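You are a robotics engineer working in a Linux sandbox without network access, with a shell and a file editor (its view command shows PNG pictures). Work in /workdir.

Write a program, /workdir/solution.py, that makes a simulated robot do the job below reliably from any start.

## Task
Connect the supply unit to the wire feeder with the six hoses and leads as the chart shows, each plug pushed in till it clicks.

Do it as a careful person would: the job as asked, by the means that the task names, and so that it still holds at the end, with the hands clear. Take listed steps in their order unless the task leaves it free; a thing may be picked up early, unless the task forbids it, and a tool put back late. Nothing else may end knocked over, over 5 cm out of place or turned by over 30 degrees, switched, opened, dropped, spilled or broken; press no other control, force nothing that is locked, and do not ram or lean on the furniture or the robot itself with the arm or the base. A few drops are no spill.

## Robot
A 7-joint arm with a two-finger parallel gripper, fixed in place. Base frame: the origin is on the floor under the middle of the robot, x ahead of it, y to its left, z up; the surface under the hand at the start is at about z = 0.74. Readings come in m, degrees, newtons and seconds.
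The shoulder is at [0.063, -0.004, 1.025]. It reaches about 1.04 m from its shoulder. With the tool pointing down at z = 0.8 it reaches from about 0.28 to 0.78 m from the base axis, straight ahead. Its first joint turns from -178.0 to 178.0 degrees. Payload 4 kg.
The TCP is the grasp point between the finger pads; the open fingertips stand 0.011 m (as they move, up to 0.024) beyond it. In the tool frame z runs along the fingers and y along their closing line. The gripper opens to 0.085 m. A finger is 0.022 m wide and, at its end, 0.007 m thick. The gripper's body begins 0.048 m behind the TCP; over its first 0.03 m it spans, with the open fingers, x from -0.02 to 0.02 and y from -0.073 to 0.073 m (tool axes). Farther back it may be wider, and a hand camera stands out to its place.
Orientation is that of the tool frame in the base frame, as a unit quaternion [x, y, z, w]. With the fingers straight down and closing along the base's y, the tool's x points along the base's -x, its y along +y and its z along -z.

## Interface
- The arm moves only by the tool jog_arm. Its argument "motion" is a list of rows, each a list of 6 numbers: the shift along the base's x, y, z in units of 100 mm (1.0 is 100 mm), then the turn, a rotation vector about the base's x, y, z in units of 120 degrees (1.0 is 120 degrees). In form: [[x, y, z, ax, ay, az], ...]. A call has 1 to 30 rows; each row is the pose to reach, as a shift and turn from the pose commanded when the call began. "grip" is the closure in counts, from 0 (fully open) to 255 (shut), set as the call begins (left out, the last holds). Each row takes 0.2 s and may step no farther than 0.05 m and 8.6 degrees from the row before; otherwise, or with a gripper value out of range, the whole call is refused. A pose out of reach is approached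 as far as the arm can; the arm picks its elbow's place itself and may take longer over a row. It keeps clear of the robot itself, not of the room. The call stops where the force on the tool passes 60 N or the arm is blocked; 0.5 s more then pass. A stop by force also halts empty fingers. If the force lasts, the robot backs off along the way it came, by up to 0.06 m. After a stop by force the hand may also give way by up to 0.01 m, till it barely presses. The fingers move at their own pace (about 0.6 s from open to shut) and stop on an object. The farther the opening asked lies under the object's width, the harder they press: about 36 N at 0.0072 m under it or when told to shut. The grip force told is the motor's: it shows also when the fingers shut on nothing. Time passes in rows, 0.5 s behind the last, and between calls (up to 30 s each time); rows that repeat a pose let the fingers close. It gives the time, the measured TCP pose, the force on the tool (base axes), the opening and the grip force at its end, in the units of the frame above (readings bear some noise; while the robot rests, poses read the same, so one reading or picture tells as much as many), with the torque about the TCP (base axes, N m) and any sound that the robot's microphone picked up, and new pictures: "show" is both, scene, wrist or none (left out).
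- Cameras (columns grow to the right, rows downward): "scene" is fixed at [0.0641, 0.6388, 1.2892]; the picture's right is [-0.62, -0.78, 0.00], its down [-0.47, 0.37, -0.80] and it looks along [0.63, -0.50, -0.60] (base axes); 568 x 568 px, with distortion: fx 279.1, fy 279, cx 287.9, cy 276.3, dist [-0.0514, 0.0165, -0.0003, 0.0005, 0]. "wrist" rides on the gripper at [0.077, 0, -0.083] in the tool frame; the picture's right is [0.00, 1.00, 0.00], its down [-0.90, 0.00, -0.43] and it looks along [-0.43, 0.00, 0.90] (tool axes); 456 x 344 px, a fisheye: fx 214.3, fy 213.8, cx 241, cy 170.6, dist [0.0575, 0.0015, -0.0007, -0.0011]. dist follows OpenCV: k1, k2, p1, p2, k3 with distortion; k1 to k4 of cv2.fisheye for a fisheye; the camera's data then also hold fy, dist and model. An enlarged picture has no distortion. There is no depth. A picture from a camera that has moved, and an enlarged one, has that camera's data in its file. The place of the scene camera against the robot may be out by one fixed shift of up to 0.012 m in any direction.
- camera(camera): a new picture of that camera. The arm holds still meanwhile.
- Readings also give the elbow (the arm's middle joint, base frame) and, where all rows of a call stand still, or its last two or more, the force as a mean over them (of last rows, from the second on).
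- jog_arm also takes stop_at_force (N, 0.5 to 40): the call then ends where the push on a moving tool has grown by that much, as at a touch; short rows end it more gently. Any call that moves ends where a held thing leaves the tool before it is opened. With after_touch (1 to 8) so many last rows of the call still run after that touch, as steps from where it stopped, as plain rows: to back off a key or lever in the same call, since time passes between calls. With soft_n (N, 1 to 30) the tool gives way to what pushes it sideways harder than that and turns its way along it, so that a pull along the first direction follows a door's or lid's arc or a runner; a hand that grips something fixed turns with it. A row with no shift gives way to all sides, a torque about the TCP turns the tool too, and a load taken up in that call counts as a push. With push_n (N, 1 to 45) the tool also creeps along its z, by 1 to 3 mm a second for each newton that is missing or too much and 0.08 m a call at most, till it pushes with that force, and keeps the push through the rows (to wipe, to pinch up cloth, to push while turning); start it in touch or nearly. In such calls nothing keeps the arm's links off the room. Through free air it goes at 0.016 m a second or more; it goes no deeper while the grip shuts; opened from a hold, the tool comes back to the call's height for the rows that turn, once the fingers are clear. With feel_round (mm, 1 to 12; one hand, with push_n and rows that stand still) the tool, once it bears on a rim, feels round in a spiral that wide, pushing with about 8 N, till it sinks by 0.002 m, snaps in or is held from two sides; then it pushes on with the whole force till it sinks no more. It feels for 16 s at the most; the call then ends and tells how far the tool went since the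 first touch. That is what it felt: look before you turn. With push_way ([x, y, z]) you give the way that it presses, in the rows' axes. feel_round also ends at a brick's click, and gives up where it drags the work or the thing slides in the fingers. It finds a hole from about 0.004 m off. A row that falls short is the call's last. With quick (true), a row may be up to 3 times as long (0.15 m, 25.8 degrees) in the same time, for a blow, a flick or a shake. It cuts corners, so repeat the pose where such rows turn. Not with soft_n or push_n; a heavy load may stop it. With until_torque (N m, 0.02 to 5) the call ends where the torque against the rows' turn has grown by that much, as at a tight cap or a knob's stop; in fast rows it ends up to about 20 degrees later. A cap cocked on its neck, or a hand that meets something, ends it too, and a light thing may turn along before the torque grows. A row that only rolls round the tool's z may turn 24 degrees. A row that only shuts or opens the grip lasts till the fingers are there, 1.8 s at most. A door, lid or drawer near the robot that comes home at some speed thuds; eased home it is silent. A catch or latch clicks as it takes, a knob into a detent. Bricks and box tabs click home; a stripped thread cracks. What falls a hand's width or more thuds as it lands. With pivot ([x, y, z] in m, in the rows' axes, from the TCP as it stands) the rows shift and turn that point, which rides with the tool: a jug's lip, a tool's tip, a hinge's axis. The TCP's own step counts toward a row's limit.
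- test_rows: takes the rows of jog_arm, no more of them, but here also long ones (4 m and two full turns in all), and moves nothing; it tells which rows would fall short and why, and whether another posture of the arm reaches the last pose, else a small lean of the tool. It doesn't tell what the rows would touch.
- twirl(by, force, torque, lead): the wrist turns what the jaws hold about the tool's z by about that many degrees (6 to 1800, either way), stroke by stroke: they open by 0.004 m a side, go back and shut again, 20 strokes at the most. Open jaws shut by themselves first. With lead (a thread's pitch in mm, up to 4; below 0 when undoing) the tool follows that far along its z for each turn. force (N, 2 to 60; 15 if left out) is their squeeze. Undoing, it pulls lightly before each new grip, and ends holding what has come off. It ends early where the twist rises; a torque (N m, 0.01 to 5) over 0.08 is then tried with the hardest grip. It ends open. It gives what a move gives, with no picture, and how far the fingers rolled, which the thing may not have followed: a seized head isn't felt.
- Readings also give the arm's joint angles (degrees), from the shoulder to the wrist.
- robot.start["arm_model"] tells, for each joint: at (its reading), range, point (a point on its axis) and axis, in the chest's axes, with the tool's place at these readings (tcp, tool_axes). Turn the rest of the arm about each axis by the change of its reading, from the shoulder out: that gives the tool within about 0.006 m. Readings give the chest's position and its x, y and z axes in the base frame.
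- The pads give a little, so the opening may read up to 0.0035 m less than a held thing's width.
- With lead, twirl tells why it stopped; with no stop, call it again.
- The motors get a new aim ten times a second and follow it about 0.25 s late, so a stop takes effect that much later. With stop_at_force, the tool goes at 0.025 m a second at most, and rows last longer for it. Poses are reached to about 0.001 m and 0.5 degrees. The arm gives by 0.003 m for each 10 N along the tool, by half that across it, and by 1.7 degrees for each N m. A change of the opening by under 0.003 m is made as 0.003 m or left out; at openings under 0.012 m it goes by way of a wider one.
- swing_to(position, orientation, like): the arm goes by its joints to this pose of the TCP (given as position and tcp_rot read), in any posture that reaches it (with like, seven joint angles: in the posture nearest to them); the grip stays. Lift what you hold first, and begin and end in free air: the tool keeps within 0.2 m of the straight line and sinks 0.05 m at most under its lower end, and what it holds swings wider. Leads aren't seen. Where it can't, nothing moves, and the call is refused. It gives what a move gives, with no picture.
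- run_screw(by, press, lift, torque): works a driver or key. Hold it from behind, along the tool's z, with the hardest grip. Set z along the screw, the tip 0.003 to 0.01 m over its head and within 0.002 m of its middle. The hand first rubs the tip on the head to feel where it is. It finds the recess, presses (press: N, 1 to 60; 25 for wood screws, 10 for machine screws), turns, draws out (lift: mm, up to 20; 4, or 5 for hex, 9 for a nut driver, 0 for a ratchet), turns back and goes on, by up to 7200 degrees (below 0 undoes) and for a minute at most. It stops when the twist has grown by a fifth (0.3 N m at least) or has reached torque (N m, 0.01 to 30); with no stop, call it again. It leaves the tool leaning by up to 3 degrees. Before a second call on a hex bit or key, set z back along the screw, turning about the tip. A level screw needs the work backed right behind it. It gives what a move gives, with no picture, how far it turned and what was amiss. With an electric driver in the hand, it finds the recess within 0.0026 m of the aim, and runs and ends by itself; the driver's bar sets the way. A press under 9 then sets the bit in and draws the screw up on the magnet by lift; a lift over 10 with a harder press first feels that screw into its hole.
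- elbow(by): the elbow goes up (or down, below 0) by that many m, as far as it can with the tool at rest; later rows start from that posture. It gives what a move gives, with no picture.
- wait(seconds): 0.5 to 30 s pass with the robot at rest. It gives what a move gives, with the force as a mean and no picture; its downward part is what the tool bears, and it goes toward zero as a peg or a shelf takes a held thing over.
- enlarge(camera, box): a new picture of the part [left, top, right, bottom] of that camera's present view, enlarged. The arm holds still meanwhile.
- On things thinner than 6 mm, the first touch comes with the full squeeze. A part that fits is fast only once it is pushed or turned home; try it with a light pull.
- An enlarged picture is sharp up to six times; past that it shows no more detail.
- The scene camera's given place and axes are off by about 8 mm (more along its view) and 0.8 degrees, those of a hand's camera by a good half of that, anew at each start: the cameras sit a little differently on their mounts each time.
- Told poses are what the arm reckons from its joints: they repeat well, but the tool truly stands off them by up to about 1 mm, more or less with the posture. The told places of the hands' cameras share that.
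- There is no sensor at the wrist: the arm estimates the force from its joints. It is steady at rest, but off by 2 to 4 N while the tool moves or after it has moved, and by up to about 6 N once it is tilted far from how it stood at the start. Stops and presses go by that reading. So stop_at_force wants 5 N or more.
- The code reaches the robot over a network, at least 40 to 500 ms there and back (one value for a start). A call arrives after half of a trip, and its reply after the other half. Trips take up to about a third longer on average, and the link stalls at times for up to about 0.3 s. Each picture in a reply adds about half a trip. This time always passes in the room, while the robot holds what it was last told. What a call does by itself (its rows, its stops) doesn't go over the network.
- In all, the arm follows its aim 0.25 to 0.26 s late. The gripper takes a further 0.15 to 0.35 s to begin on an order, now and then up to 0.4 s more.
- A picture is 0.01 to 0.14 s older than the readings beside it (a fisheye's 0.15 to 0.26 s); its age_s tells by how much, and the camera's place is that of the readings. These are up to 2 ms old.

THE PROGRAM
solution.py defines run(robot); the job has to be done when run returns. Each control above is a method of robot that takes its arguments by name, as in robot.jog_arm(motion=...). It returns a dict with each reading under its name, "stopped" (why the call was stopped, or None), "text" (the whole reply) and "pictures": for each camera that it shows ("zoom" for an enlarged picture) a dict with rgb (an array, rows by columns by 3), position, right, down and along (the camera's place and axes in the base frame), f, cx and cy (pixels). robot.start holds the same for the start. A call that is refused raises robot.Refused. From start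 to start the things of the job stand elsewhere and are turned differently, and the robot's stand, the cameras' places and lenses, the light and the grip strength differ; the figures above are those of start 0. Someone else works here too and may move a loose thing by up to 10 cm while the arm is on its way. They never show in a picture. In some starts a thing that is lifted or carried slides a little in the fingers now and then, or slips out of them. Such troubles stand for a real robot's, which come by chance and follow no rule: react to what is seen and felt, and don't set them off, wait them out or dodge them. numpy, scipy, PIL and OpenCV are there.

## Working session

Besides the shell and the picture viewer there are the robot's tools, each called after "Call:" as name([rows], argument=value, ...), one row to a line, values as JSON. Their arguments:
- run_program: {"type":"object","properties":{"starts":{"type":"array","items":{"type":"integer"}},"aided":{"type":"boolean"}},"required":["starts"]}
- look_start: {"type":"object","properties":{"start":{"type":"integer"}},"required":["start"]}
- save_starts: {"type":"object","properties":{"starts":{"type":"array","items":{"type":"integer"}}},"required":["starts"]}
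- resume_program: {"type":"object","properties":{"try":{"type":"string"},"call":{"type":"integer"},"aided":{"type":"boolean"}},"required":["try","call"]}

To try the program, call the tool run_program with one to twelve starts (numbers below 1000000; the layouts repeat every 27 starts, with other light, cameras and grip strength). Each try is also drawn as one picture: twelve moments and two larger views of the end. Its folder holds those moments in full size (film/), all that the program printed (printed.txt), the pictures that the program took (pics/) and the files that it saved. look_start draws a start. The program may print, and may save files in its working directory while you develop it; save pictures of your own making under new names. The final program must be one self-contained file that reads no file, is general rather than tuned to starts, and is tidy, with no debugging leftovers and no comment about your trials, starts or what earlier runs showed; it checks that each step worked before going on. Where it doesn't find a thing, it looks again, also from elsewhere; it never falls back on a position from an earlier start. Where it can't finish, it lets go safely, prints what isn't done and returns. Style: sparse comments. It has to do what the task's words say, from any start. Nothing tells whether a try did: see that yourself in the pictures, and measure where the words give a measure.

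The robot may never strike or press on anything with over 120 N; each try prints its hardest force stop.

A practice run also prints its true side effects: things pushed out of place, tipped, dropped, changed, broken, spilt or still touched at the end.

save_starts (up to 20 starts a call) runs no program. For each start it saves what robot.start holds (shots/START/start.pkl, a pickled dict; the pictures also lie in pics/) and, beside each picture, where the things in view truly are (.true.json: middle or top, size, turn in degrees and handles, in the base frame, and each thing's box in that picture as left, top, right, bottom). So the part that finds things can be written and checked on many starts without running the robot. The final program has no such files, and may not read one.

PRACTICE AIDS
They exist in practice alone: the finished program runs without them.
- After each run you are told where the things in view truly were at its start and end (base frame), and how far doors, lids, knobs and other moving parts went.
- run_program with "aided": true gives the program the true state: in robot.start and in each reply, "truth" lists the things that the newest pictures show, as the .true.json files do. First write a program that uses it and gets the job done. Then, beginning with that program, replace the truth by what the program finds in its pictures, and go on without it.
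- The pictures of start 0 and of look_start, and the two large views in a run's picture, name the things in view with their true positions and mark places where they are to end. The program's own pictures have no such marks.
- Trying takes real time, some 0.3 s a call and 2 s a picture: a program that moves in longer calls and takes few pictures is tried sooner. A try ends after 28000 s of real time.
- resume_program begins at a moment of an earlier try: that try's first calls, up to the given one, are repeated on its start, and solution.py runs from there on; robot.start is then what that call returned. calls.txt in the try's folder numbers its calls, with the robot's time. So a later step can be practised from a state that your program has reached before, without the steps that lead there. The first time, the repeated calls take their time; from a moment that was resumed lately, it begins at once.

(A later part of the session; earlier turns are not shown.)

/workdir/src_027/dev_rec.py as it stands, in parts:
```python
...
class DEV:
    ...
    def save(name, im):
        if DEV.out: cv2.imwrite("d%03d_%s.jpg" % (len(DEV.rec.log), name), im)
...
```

Call:
run_program(starts=[300,302,303,305,310,312,313,316,319,322,323,326], aided=false)

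```text
start 300: the program ran to its end; ended at 726 s after 434 calls; force stops 0; side effects: none; picture: runs/029_start300/film.png
truly, at the start (base frame, m): black current lead middle [0.512, 0.099, 0.745]; black plug middle [0.514, 0.398, 0.751], turned 3.0 degrees; black plug middle [0.509, -0.2, 0.751], turned 3.0 degrees; blue coolant hose middle [0.354, 0.064, 0.744]; blue plug middle [0.343, 0.362, 0.749], turned 4.0 degrees; blue plug middle [0.365, -0.234, 0.749], turned 4.0 degrees; red coolant hose middle [0.596, 0.067, 0.744]; red plug middle [0.584, 0.365, 0.749], turned 4.0 degrees; red plug middle [0.606, -0.231, 0.749], turned 4.0 degrees; green gas hose middle [0.489, 0.199, 0.744]; green plug middle [0.505, 0.496, 0.749], turned -1.0 degrees; green plug middle [0.473, -0.099, 0.749], turned -1.0 degrees; grey control lead middle [0.539, -0.016, 0.744]; grey plug middle [0.549, 0.28, 0.749], turned 0.0 degrees; grey plug middle [0.531, -0.312, 0.749], turned 0.0 degrees; yellow sensing lead middle [0.453, 0.062, 0.744]
truly, at the end (base frame, m): black current lead middle [0.505, 0.19, 0.765]; black plug middle [0.629, 0.385, 0.785], turned -89.0 degrees; black plug middle [0.629, -0.001, 0.785], turned -92.0 degrees; blue coolant hose middle [0.503, 0.146, 0.772]; blue plug middle [0.628, 0.339, 0.785], turned -91.0 degrees; blue plug middle [0.628, -0.047, 0.785], turned -89.0 degrees; red coolant hose middle [0.487, 0.165, 0.757]; red plug middle [0.628, 0.293, 0.785], turned 52.0 degrees; red plug middle [0.628, 0.045, 0.785], turned 91.0 degrees; green gas hose middle [0.505, 0.058, 0.766]; green plug middle [0.628, 0.247, 0.785], turned 21.0 degrees; green plug middle [0.628, -0.139, 0.785], turned -92.0 degrees;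 grey control lead middle [0.505, 0.013, 0.763]; grey plug middle [0.626, 0.201, 0.785], turned -167.0 degrees; grey plug middle [0.626, -0.185, 0.785], turned -88.0 degrees; yellow sensing lead middle [0.478, 0.026, 0.763]
All twelve plugs are home.

start 302: the program ran to its end; ended at 837 s after 463 calls; force stops 0; side effects: none; picture: runs/029_start302/film.png
truly, at the start (base frame, m): black current lead middle [0.453, 0.12, 0.745]; black plug middle [0.458, 0.418, 0.751], turned 2.0 degrees; black plug middle [0.447, -0.179, 0.751], turned 2.0 degrees; blue coolant hose middle [0.314, 0.088, 0.744]; blue plug middle [0.296, 0.385, 0.749], turned 6.0 degrees; blue plug middle [0.331, -0.21, 0.749], turned 6.0 degrees; red coolant hose middle [0.551, 0.235, 0.744]; red plug middle [0.567, 0.532, 0.749], turned -3.0 degrees; red plug middle [0.536, -0.063, 0.749], turned 0.0 degrees; green gas hose middle [0.428, 0.199, 0.744]; green plug middle [0.43, 0.497, 0.749], turned 2.0 degrees; green plug middle [0.425, -0.099, 0.749], turned 2.0 degrees; grey control lead middle [0.568, 0.13, 0.744]; grey plug middle [0.584, 0.426, 0.749], turned -3.0 degrees; grey plug middle [0.565, -0.167, 0.749], turned 2.0 degrees; yellow sensing lead middle [0.355, 0.265, 0.744]
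truly, at the end (base frame, m): black current lead middle [0.457, 0.291, 0.76]; black plug middle [0.579, 0.485, 0.785], turned -87.0 degrees; black plug middle [0.579, 0.1, 0.785], turned 179.0 degrees; blue coolant hose middle [0.454, 0.245, 0.772]; blue plug middle [0.578, 0.439, 0.785], turned -91.0 degrees; blue plug middle [0.578, 0.053, 0.785], turned -90.0 degrees; red coolant hose middle [0.432, 0.272, 0.76]; red plug middle [0.578, 0.393, 0.785], turned -75.0 degrees; red plug middle [0.578, 0.145, 0.785], turned 93.0 degrees; green gas hose middle [0.455, 0.152, 0.765]; green plug middle [0.578, 0.347, 0.785], turned -69.0 degrees; green plug middle [0.578, -0.038, 0.785], turned -91.0 degrees; grey control lead middle [0.453, 0.117, 0.766]; grey plug middle [0.576, 0.301, 0.785], turned 94.0 degrees; grey plug middle [0.576, -0.085, 0.786], turned 21.0 degrees; yellow sensing lead middle [0.428, 0.128, 0.763]
All twelve plugs are home.

start 303: the program ran to its end; ended at 688 s after 392 calls; force stops 0; side effects: none; picture: runs/029_start303/film.png
truly, at the start (base frame, m): black current lead middle [0.518, 0.109, 0.747]; black plug middle [0.508, 0.406, 0.751], turned -2.0 degrees; black plug middle [0.516, -0.188, 0.751], turned -5.0 degrees; blue coolant hose middle [0.368, -0.025, 0.744]; blue plug middle [0.367, 0.273, 0.749], turned 2.0 degrees; blue plug middle [0.366, -0.323, 0.749], turned -1.0 degrees; red coolant hose middle [0.593, 0.088, 0.744]; red plug middle [0.589, 0.386, 0.749], turned 175.0 degrees; red plug middle [0.596, -0.21, 0.749], turned 5.0 degrees; green gas hose middle [0.541, 0.192, 0.745]; green plug middle [0.579, 0.484, 0.749], turned 4.0 degrees; green plug middle [0.475, -0.097, 0.749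], turned -5.0 degrees; grey control lead middle [0.512, 0.008, 0.744]; grey plug middle [0.517, 0.301, 0.749], turned 172.0 degrees; grey plug middle [0.497, -0.286, 0.749], turned 6.0 degrees; yellow sensing lead middle [0.343, 0.061, 0.744]
truly, at the end (base frame, m): black current lead middle [0.506, 0.191, 0.761]; black plug middle [0.629, 0.385, 0.785], turned -87.0 degrees; black plug middle [0.629, -0.001, 0.785], turned 170.0 degrees; blue coolant hose middle [0.504, 0.143, 0.77]; blue plug middle [0.628, 0.339, 0.785], turned -90.0 degrees; blue plug middle [0.628, -0.047, 0.785], turned 160.0 degrees; red coolant hose middle [0.481, 0.17, 0.761]; red plug middle [0.628, 0.293, 0.785], turned 82.0 degrees; red plug middle [0.628, 0.045, 0.785], turned 92.0 degrees; green gas hose middle [0.506, 0.055, 0.76]; green plug middle [0.628, 0.247, 0.785], turned -87.0 degrees; green plug middle [0.628, -0.139, 0.785], turned -91.0 degrees; grey control lead middle [0.506, 0.007, 0.762]; grey plug middle [0.626, 0.201, 0.785], turned 88.0 degrees; grey plug middle [0.626, -0.185, 0.786], turned -22.0 degrees; yellow sensing lead middle [0.479, 0.035, 0.763]
All twelve plugs are home.

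start 305: the program ran to its end; ended at 687 s after 392 calls; force stops 0; side effects: none; picture: runs/029_start305/film.png
truly, at the start (base frame, m): black current lead middle [0.536, 0.018, 0.747]; black plug middle [0.491, 0.312, 0.751], turned 2.0 degrees; black plug middle [0.579, -0.276, 0.751], turned 1.0 degrees; blue coolant hose middle [0.328, 0.043, 0.744]; blue plug middle [0.299, 0.339, 0.749], turned 8.0 degrees; blue plug middle [0.357, -0.254, 0.749], turned 8.0 degrees; red coolant hose middle [0.591, 0.156, 0.744]; red plug middle [0.597, 0.454, 0.749], turned 1.0 degrees; red plug middle [0.584, -0.142, 0.749], turned 1.0 degrees; green gas hose middle [0.393, 0.003, 0.744]; green plug middle [0.394, 0.301, 0.749], turned 2.0 degrees; green plug middle [0.394, -0.295, 0.749], turned 3.0 degrees; grey control lead middle [0.536, 0.134, 0.744]; grey plug middle [0.542, 0.43, 0.749], turned -1.0 degrees; grey plug middle [0.526, -0.161, 0.749], turned 7.0 degrees; yellow sensing lead middle [0.449, 0.197, 0.744]
truly, at the end (base frame, m): black current lead middle [0.505, 0.189, 0.765]; black plug middle [0.629, 0.385, 0.785], turned 89.0 degrees; black plug middle [0.629, 0.0, 0.785], turned 91.0 degrees; blue coolant hose middle [0.503, 0.145, 0.771]; blue plug middle [0.627, 0.339, 0.785], turned -90.0 degrees; blue plug middle [0.628, -0.047, 0.785], turned -148.0 degrees; red coolant hose middle [0.505, 0.16, 0.759]; red plug middle [0.628, 0.294, 0.785], turned -82.0 degrees; red plug middle [0.628, 0.045, 0.785], turned 91.0 degrees; green gas hose middle [0.504, 0.055, 0.768]; green plug middle [0.628, 0.247, 0.785], turned -71.0 degrees; green plug middle [0.628, -0.139, 0.785], turned -93.0 degrees; grey control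 lead middle [0.515, 0.029, 0.761]; grey plug middle [0.626, 0.201, 0.785], turned -153.0 degrees; grey plug middle [0.626, -0.185, 0.785], turned -89.0 degrees; yellow sensing lead middle [0.479, 0.03, 0.76]
All twelve plugs are home.

start 310: the program ran to its end; ended at 832 s after 438 calls; force stops 0; side effects: none; picture: runs/029_start310/film.png
truly, at the start (base frame, m): black current lead middle [0.603, 0.034, 0.745]; black plug middle [0.564, 0.331, 0.751], turned 11.0 degrees; black plug middle [0.642, -0.262, 0.751], turned 11.0 degrees; blue coolant hose middle [0.389, 0.146, 0.744]; blue plug middle [0.414, 0.442, 0.749], turned -3.0 degrees; blue plug middle [0.362, -0.151, 0.749], turned -3.0 degrees; red coolant hose middle [0.662, 0.143, 0.744]; red plug middle [0.664, 0.441, 0.749], turned 2.0 degrees; red plug middle [0.66, -0.155, 0.749], turned 2.0 degrees; green gas hose middle [0.46, 0.217, 0.748]; green plug middle [0.541, 0.488, 0.749], turned 1.0 degrees; green plug middle [0.272, 0.007, 0.716], turned 175.0 degrees; grey control lead middle [0.511, 0.085, 0.744]; grey plug middle [0.481, 0.38, 0.749], turned 7.0 degrees; grey plug middle [0.541, -0.21, 0.749], turned 5.0 degrees; yellow sensing lead middle [0.479, 0.202, 0.744]
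truly, at the end (base frame, m): black current lead middle [0.557, 0.242, 0.76]; black plug middle [0.679, 0.435, 0.785], turned 89.0 degrees; black plug middle [0.679, 0.049, 0.785], turned -172.0 degrees; blue coolant hose middle [0.554, 0.195, 0.774]; blue plug middle [0.677, 0.389, 0.785], turned -88.0 degrees; blue plug middle [0.678, 0.003, 0.785], turned 96.0 degrees; red coolant hose middle [0.532, 0.224, 0.76]; red plug middle [0.678, 0.343, 0.784], turned 83.0 degrees; red plug middle [0.678, 0.095, 0.785], turned 92.0 degrees; green gas hose middle [0.554, 0.105, 0.769]; green plug middle [0.678, 0.297, 0.785], turned -90.0 degrees; green plug middle [0.678, -0.088, 0.785], turned -91.0 degrees; grey control lead middle [0.554, 0.067, 0.77]; grey plug middle [0.676, 0.251, 0.785], turned -84.0 degrees; grey plug middle [0.676, -0.135, 0.785], turned 94.0 degrees; yellow sensing lead middle [0.529, 0.078, 0.762]
All twelve plugs are home.

start 312: the program ran to its end; ended at 795 s after 441 calls; force stops 0; side effects: none; picture: runs/029_start312/film.png
truly, at the start (base frame, m): black current lead middle [0.452, -0.292, 0.745]; black plug middle [0.66, -0.078, 0.751], turned -41.0 degrees; black plug middle [0.243, -0.507, 0.751], turned -40.0 degrees; blue coolant hose middle [0.382, -0.096, 0.744]; blue plug middle [0.59, 0.118, 0.749], turned -42.0 degrees; blue plug middle [0.173, -0.308, 0.749], turned -42.0 degrees; red coolant hose middle [0.544, -0.313, 0.744]; red plug middle [0.752, -0.099, 0.749], turned -42.0 degrees; red plug middle [0.336, -0.526, 0.749], turned -42.0 degrees; green gas hose middle [0.517, -0.155, 0.745]; green plug middle [0.722, 0.062, 0.749], turned -46.0 degrees; green plug middle [0.309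, -0.368, 0.749], turned -42.0 degrees; grey control lead middle [0.54, -0.24, 0.744]; grey plug middle [0.739, -0.021, 0.749], turned -41.0 degrees; grey plug middle [0.34, -0.46, 0.749], turned -41.0 degrees; yellow sensing lead middle [0.533, -0.11, 0.744]
truly, at the end (base frame, m): black current lead middle [0.562, -0.15, 0.764]; black plug middle [0.787, -0.102, 0.785], turned -101.0 degrees; black plug middle [0.515, -0.375, 0.785], turned 80.0 degrees; blue coolant hose middle [0.53, -0.182, 0.773]; blue plug middle [0.754, -0.134, 0.785], turned -137.0 degrees; blue plug middle [0.482, -0.406, 0.785], turned 144.0 degrees; red coolant hose middle [0.557, -0.145, 0.761]; red plug middle [0.722, -0.166, 0.785], turned -134.0 degrees; red plug middle [0.546, -0.342, 0.785], turned 135.0 degrees; green gas hose middle [0.465, -0.248, 0.767]; green plug middle [0.689, -0.199, 0.785], turned -134.0 degrees; green plug middle [0.416, -0.471, 0.785], turned -136.0 degrees; grey control lead middle [0.436, -0.279, 0.761]; grey plug middle [0.656, -0.23, 0.785], turned -162.0 degrees; grey plug middle [0.383, -0.503, 0.785], turned -134.0 degrees; yellow sensing lead middle [0.437, -0.241, 0.762]
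Trying again: the red plug sits badly in the fingers.
All twelve plugs are home.

start 313: the program ran to its end; ended at 876 s after 479 calls; force stops 0; side effects: none; picture: runs/029_start313/film.png
truly, at the start (base frame, m): black current lead middle [0.505, 0.175, 0.746]; black plug middle [0.514, 0.473, 0.751], turned -6.0 degrees; black plug middle [0.501, -0.123, 0.751], turned -2.0 degrees; blue coolant hose middle [0.389, 0.279, 0.746]; blue plug middle [0.451, 0.567, 0.749], turned -8.0 degrees; blue plug middle [0.25, 0.023, 0.749], turned 142.0 degrees; red coolant hose middle [0.603, 0.157, 0.744]; red plug middle [0.61, 0.455, 0.749], turned 2.0 degrees; red plug middle [0.594, -0.141, 0.749], turned 4.0 degrees; green gas hose middle [0.49, 0.174, 0.747]; green plug middle [0.477, 0.461, 0.749], turned 170.0 degrees; green plug middle [0.623, -0.079, 0.749], turned 38.0 degrees; grey control lead middle [0.494, 0.071, 0.745]; grey plug middle [0.546, 0.363, 0.749], turned 174.0 degrees; grey plug middle [0.47, -0.223, 0.749], turned 1.0 degrees; yellow sensing lead middle [0.387, 0.062, 0.744]
truly, at the end (base frame, m): black current lead middle [0.505, 0.243, 0.761]; black plug middle [0.629, 0.435, 0.785], turned -89.0 degrees; black plug middle [0.629, 0.05, 0.785], turned -93.0 degrees; blue coolant hose middle [0.503, 0.194, 0.769]; blue plug middle [0.628, 0.389, 0.785], turned -90.0 degrees; blue plug middle [0.627, 0.003, 0.785], turned -92.0 degrees; red coolant hose middle [0.481, 0.216, 0.762]; red plug middle [0.628, 0.343, 0.785], turned 90.0 degrees; red plug middle [0.628, 0.095, 0.785], turned 91.0 degrees; green gas hose middle [0.505, 0.105, 0.763]; green plug middle [0.628, 0.297, 0.785], turned -88.0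 degrees; green plug middle [0.628, -0.088, 0.785], turned -105.0 degrees; grey control lead middle [0.507, 0.055, 0.76]; grey plug middle [0.626, 0.251, 0.785], turned -92.0 degrees; grey plug middle [0.626, -0.135, 0.785], turned -82.0 degrees; yellow sensing lead middle [0.479, 0.092, 0.762]
Trying again: the fingers met something beside the yellow plug.
Trying again: the fingers met something beside the yellow plug.
All twelve plugs are home.

start 316: the program ran to its end; ended at 900 s after 469 calls; force stops 0; side effects: none; picture: runs/029_start316/film.png
truly, at the start (base frame, m): black current lead middle [0.466, 0.105, 0.748]; black plug middle [0.574, 0.375, 0.758], turned 145.0 degrees; black plug middle [0.45, -0.189, 0.751], turned 4.0 degrees; blue coolant hose middle [0.301, 0.101, 0.744]; blue plug middle [0.317, 0.398, 0.749], turned -1.0 degrees; blue plug middle [0.284, -0.197, 0.749], turned -1.0 degrees; red coolant hose middle [0.546, 0.249, 0.744]; red plug middle [0.557, 0.546, 0.749], turned 2.0 degrees; red plug middle [0.535, -0.049, 0.749], turned 2.0 degrees; green gas hose middle [0.408, 0.219, 0.744]; green plug middle [0.406, 0.517, 0.749], turned -1.0 degrees; green plug middle [0.413, -0.079, 0.749], turned 2.0 degrees; grey control lead middle [0.562, 0.127, 0.743]; grey plug middle [0.58, 0.422, 0.751], turned 149.0 degrees; grey plug middle [0.565, -0.17, 0.749], turned 0.0 degrees; yellow sensing lead middle [0.473, 0.283, 0.744]
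truly, at the end (base frame, m): black current lead middle [0.453, 0.288, 0.768]; black plug middle [0.579, 0.485, 0.785], turned -89.0 degrees; black plug middle [0.579, 0.099, 0.785], turned -91.0 degrees; blue coolant hose middle [0.455, 0.247, 0.773]; blue plug middle [0.578, 0.439, 0.785], turned -88.0 degrees; blue plug middle [0.578, 0.053, 0.785], turned -93.0 degrees; red coolant hose middle [0.432, 0.274, 0.758]; red plug middle [0.578, 0.393, 0.785], turned -90.0 degrees; red plug middle [0.578, 0.145, 0.785], turned -97.0 degrees; green gas hose middle [0.455, 0.152, 0.763]; green plug middle [0.578, 0.347, 0.785], turned -4.0 degrees; green plug middle [0.578, -0.039, 0.785], turned -92.0 degrees; grey control lead middle [0.453, 0.111, 0.769]; grey plug middle [0.576, 0.301, 0.785], turned -90.0 degrees; grey plug middle [0.576, -0.085, 0.785], turned -90.0 degrees; yellow sensing lead middle [0.43, 0.142, 0.761]
All twelve plugs are home.

start 319: the program ran to its end; ended at 904 s after 451 calls; force stops 0; side effects: none; picture: runs/029_start319/film.png
truly, at the start (base frame, m): black current lead middle [0.458, 0.279, 0.745]; black plug middle [0.456, 0.578, 0.751], turned 4.0 degrees; black plug middle [0.46, -0.02, 0.751], turned 4.0 degrees; blue coolant hose middle [0.282, 0.191, 0.744]; blue plug middle [0.258, 0.489, 0.749], turned 7.0 degrees; blue plug middle [0.305, -0.106, 0.749], turned 7.0 degrees; red coolant hose middle [0.572, 0.173, 0.744]; red plug middle [0.552, 0.47, 0.749], turned 6.0 degrees; red plug middle [0.591, -0.125, 0.749], turned 6.0 degrees; green gas hose middle [0.408, 0.258, 0.744]; green plug middle [0.408, 0.556, 0.749], turned 2.0 degrees; green plug middle [0.409, -0.04, 0.749],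 turned 2.0 degrees; grey control lead middle [0.49, 0.19, 0.744]; grey plug middle [0.511, 0.486, 0.749], turned -3.0 degrees; grey plug middle [0.469, -0.106, 0.749], turned -3.0 degrees; yellow sensing lead middle [0.368, 0.22, 0.744]
truly, at the end (base frame, m): black current lead middle [0.456, 0.342, 0.761]; black plug middle [0.579, 0.535, 0.785], turned 88.0 degrees; black plug middle [0.579, 0.149, 0.785], turned 93.0 degrees; blue coolant hose middle [0.454, 0.297, 0.767]; blue plug middle [0.578, 0.489, 0.785], turned -91.0 degrees; blue plug middle [0.578, 0.103, 0.785], turned -93.0 degrees; red coolant hose middle [0.506, 0.311, 0.767]; red plug middle [0.578, 0.444, 0.784], turned -86.0 degrees; red plug middle [0.577, 0.195, 0.785], turned 90.0 degrees; green gas hose middle [0.455, 0.206, 0.762]; green plug middle [0.578, 0.397, 0.785], turned -53.0 degrees; green plug middle [0.578, 0.012, 0.785], turned -96.0 degrees; grey control lead middle [0.46, 0.163, 0.759]; grey plug middle [0.576, 0.352, 0.785], turned -92.0 degrees; grey plug middle [0.576, -0.035, 0.786], turned -87.0 degrees; yellow sensing lead middle [0.438, 0.211, 0.761]
Trying again: the grey plug sits badly in the fingers.
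Trying again: the black lead slipped out of the fingers.
All twelve plugs are home.

start 322: the program ran to its end; ended at 849 s after 449 calls; force stops 0; side effects: none; picture: runs/029_start322/film.png
truly, at the start (base frame, m): black current lead middle [0.49, 0.152, 0.745]; black plug middle [0.466, 0.451, 0.751], turned 8.0 degrees; black plug middle [0.513, -0.146, 0.751], turned 8.0 degrees; blue coolant hose middle [0.351, 0.136, 0.746]; blue plug middle [0.295, 0.428, 0.749], turned 5.0 degrees; blue plug middle [0.403, -0.156, 0.749], turned -177.0 degrees; red coolant hose middle [0.558, 0.251, 0.744]; red plug middle [0.552, 0.549, 0.749], turned 3.0 degrees; red plug middle [0.563, -0.047, 0.749], turned 3.0 degrees; green gas hose middle [0.36, 0.163, 0.745]; green plug middle [0.382, 0.459, 0.749], turned 0.0 degrees; green plug middle [0.349, -0.134, 0.749], turned 7.0 degrees; grey control lead middle [0.573, 0.145, 0.744]; grey plug middle [0.564, 0.441, 0.749], turned 5.0 degrees; grey plug middle [0.583, -0.151, 0.749], turned 4.0 degrees; yellow sensing lead middle [0.371, 0.28, 0.744]
truly, at the end (base frame, m): black current lead middle [0.456, 0.343, 0.76]; black plug middle [0.579, 0.535, 0.785], turned -83.0 degrees; black plug middle [0.579, 0.149, 0.785], turned -94.0 degrees; blue coolant hose middle [0.455, 0.284, 0.773]; blue plug middle [0.578, 0.489, 0.785], turned -89.0 degrees; blue plug middle [0.578, 0.103, 0.785], turned -90.0 degrees; red coolant hose middle [0.431, 0.324, 0.761]; red plug middle [0.578, 0.443, 0.785], turned 91.0 degrees; red plug middle [0.578, 0.195, 0.785], turned 92.0 degrees; green gas hose middle [0.452, 0.206, 0.769]; green plug middle [0.578, 0.397, 0.785], turned -89.0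 degrees; green plug middle [0.578, 0.011, 0.785], turned -91.0 degrees; grey control lead middle [0.454, 0.159, 0.765]; grey plug middle [0.576, 0.351, 0.785], turned -90.0 degrees; grey plug middle [0.576, -0.035, 0.786], turned -90.0 degrees; yellow sensing lead middle [0.436, 0.212, 0.765]
All twelve plugs are home.

start 323: the program ran to its end; ended at 789 s after 437 calls; force stops 0; side effects: none; picture: runs/029_start323/film.png
truly, at the start (base frame, m): black current lead middle [0.484, 0.043, 0.746]; black plug middle [0.455, 0.339, 0.751], turned -165.0 degrees; black plug middle [0.47, -0.255, 0.751], turned -7.0 degrees; blue coolant hose middle [0.325, 0.033, 0.744]; blue plug middle [0.322, 0.331, 0.749], turned 2.0 degrees; blue plug middle [0.326, -0.265, 0.749], turned 3.0 degrees; red coolant hose middle [0.56, 0.122, 0.744]; red plug middle [0.56, 0.42, 0.749], turned 2.0 degrees; red plug middle [0.559, -0.176, 0.749], turned 2.0 degrees; green gas hose middle [0.388, 0.125, 0.746]; green plug middle [0.381, 0.422, 0.749], turned -177.0 degrees; green plug middle [0.416, -0.172, 0.749], turned 1.0 degrees; grey control lead middle [0.432, 0.112, 0.744]; grey plug middle [0.479, 0.404, 0.749], turned -2.0 degrees; grey plug middle [0.368, -0.175, 0.749], turned -20.0 degrees; yellow sensing lead middle [0.358, 0.256, 0.746]
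truly, at the end (base frame, m): black current lead middle [0.456, 0.242, 0.761]; black plug middle [0.579, 0.435, 0.785], turned -87.0 degrees; black plug middle [0.579, 0.049, 0.785], turned 106.0 degrees; blue coolant hose middle [0.457, 0.185, 0.771]; blue plug middle [0.578, 0.389, 0.785], turned -90.0 degrees; blue plug middle [0.578, 0.003, 0.785], turned -94.0 degrees; red coolant hose middle [0.431, 0.219, 0.761]; red plug middle [0.578, 0.343, 0.785], turned 88.0 degrees; red plug middle [0.578, 0.095, 0.785], turned 91.0 degrees; green gas hose middle [0.455, 0.105, 0.765]; green plug middle [0.578, 0.297, 0.785], turned 93.0 degrees; green plug middle [0.578, -0.088, 0.785], turned 88.0 degrees; grey control lead middle [0.463, 0.065, 0.759]; grey plug middle [0.576, 0.251, 0.786], turned -138.0 degrees; grey plug middle [0.576, -0.135, 0.785], turned -88.0 degrees; yellow sensing lead middle [0.444, 0.123, 0.763]
All twelve plugs are home.

start 326: the program ran to its end; ended at 790 s after 416 calls; force stops 0; side effects: none; picture: runs/029_start326/film.png
truly, at the start (base frame, m): black current lead middle [0.219, -0.4, 0.745]; black plug middle [0.518, -0.413, 0.751], turned -86.0 degrees; black plug middle [-0.079, -0.384, 0.751], turned -87.0 degrees; blue coolant hose middle [0.405, -0.292, 0.745]; blue plug middle [0.698, -0.343, 0.749], turned -98.0 degrees; blue plug middle [0.117, -0.219, 0.749], turned -107.0 degrees; red coolant hose middle [0.343, -0.504, 0.744]; red plug middle [0.641, -0.492, 0.749], turned -86.0 degrees; red plug middle [0.045, -0.515, 0.749], turned -86.0 degrees; green gas hose middle [0.31, -0.374, 0.744]; green plug middle [0.608, -0.373, 0.749], turned -86.0 degrees; green plug middle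 [0.012, -0.367, 0.749], turned -91.0 degrees; grey control lead middle [0.333, -0.463, 0.744]; grey plug middle [0.629, -0.457, 0.749], turned -88.0 degrees; grey plug middle [0.036, -0.469, 0.749], turned -87.0 degrees; yellow sensing lead middle [0.197, -0.287, 0.744]
truly, at the end (base frame, m): black current lead middle [0.39, -0.406, 0.766]; black plug middle [0.585, -0.529, 0.785], turned -178.0 degrees; black plug middle [0.199, -0.529, 0.785], turned 157.0 degrees; blue coolant hose middle [0.344, -0.404, 0.769]; blue plug middle [0.539, -0.528, 0.785], turned -180.0 degrees; blue plug middle [0.153, -0.528, 0.785], turned 177.0 degrees; red coolant hose middle [0.385, -0.388, 0.758]; red plug middle [0.493, -0.528, 0.785], turned -66.0 degrees; red plug middle [0.245, -0.528, 0.785], turned 1.0 degrees; green gas hose middle [0.253, -0.405, 0.765]; green plug middle [0.447, -0.528, 0.785], turned -179.0 degrees; green plug middle [0.062, -0.528, 0.785], turned 138.0 degrees; grey control lead middle [0.216, -0.405, 0.761]; grey plug middle [0.401, -0.526, 0.785], turned 170.0 degrees; grey plug middle [0.015, -0.526, 0.785], turned -178.0 degrees; yellow sensing lead middle [0.234, -0.379, 0.763]
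All twelve plugs are home.
```

```bash
cd /workdir && ls runs/029_start300 runs/029_start300/film | head -50; ls runs/029_start300/pics | tail -14; for s in 300 302 303 305 310 312 313 316 319 322 323 326; do echo $s $(grep -c -i "thud" runs/029_start$s/calls.txt) ; done; tail -5 runs/029_start319/calls.txt
```

```text
runs/029_start300:
calls.txt
film
film.png
pics
printed.txt
solution.py

runs/029_start300/film:
00_0s.png
01_34s.png
02_59s.png
03_96s.png
04_130s.png
05_173s.png
06_215s.png
07_288s.png
08_357s.png
09_472s.png
10_587s.png
11_726s.png
447_zoom.json
447_zoom.png
453_zoom.json
453_zoom.png
455_zoom.json
455_zoom.png
472_zoom.json
472_zoom.png
474_zoom.json
474_zoom.png
476_zoom.json
476_zoom.png
478_zoom.json
478_zoom.png
300 0
302 0
303 0
305 0
310 0
312 0
313 0
316 0
319 0
322 0
323 0
326 0
447 897.5 s jog_arm
448 897.8 s enlarge
449 900.2 s jog_arm
450 900.6 s enlarge
451 903.6 s jog_arm
```

View /workdir/runs/029_start319/film.png

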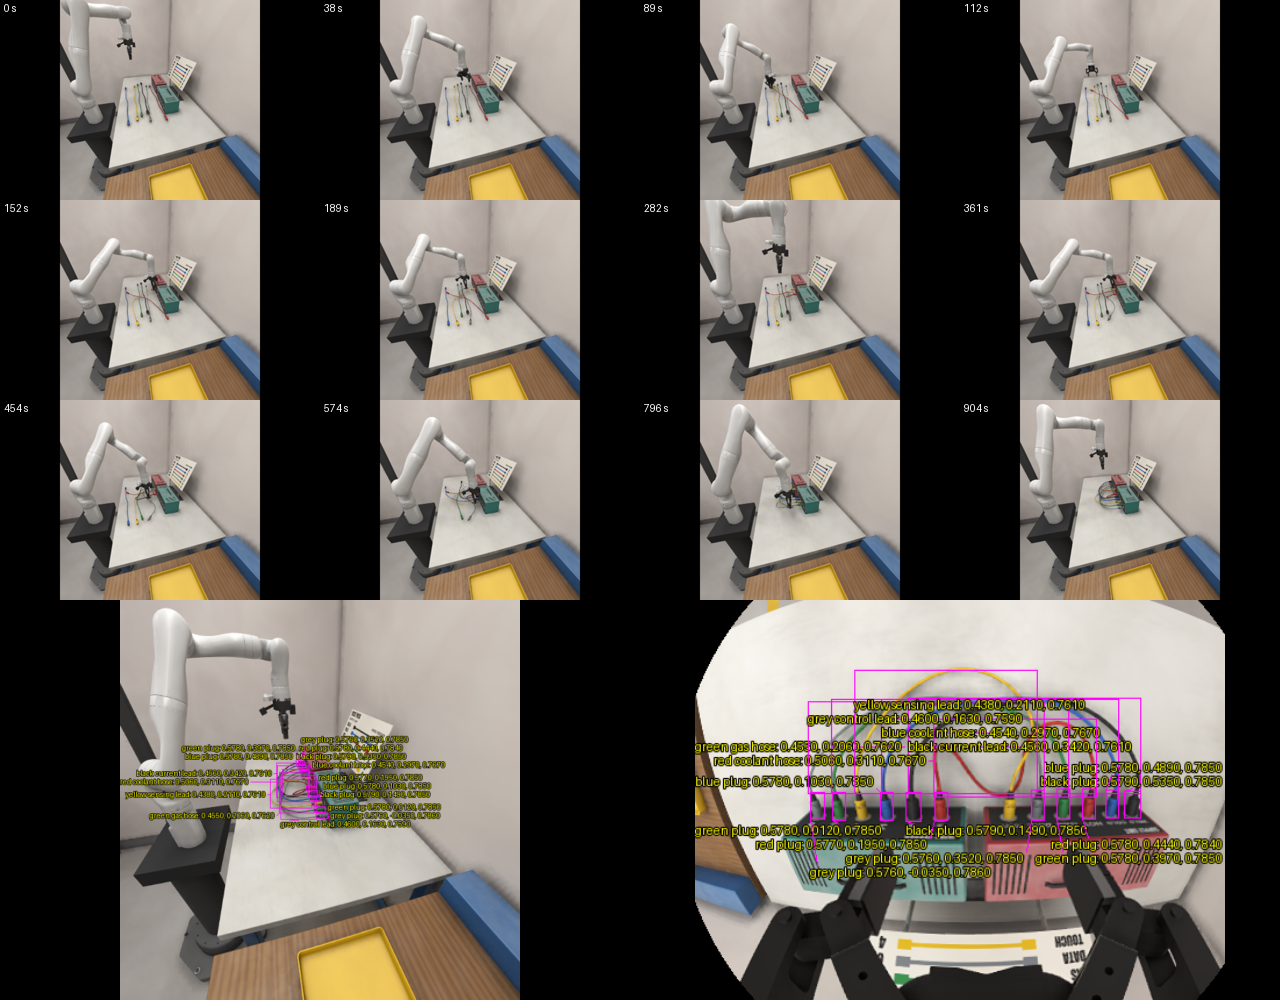

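```bash
cd /workdir && cat > endshots.py <<'E'
import sys,glob,os
from PIL import Image, ImageDraw
runs=sys.argv[2:]
W=250
rows=[]
for r in runs:
    fs=sorted(glob.glob(r+'/pics/*_zoom.png'),key=lambda f:int(os.path.basename(f).split('_')[0]))[-4:]
    rows.append((r,fs))
n=len(rows)
im=Image.new('RGB',(W*4*2,(W*2//3)*((n+1)//2)))
for k,(r,fs) in enumerate(rows):
    for j,f in enumerate(fs):
        p=Image.open(f).convert('RGB').resize((W,W),Image.LANCZOS).crop((0,W//6,W,W//6+W*2//3))
        im.paste(p,((k%2)*4*W+j*W,(k//2)*(W*2//3)))
    ImageDraw.Draw(im).text(((k%2)*4*W+3,(k//2)*(W*2//3)+3),r.split('start')[1],fill=(255,0,255))
im.save(sys.argv[1])
E
python3 endshots.py v/end029.png runs/029_start*
```

```text
(no output)
```

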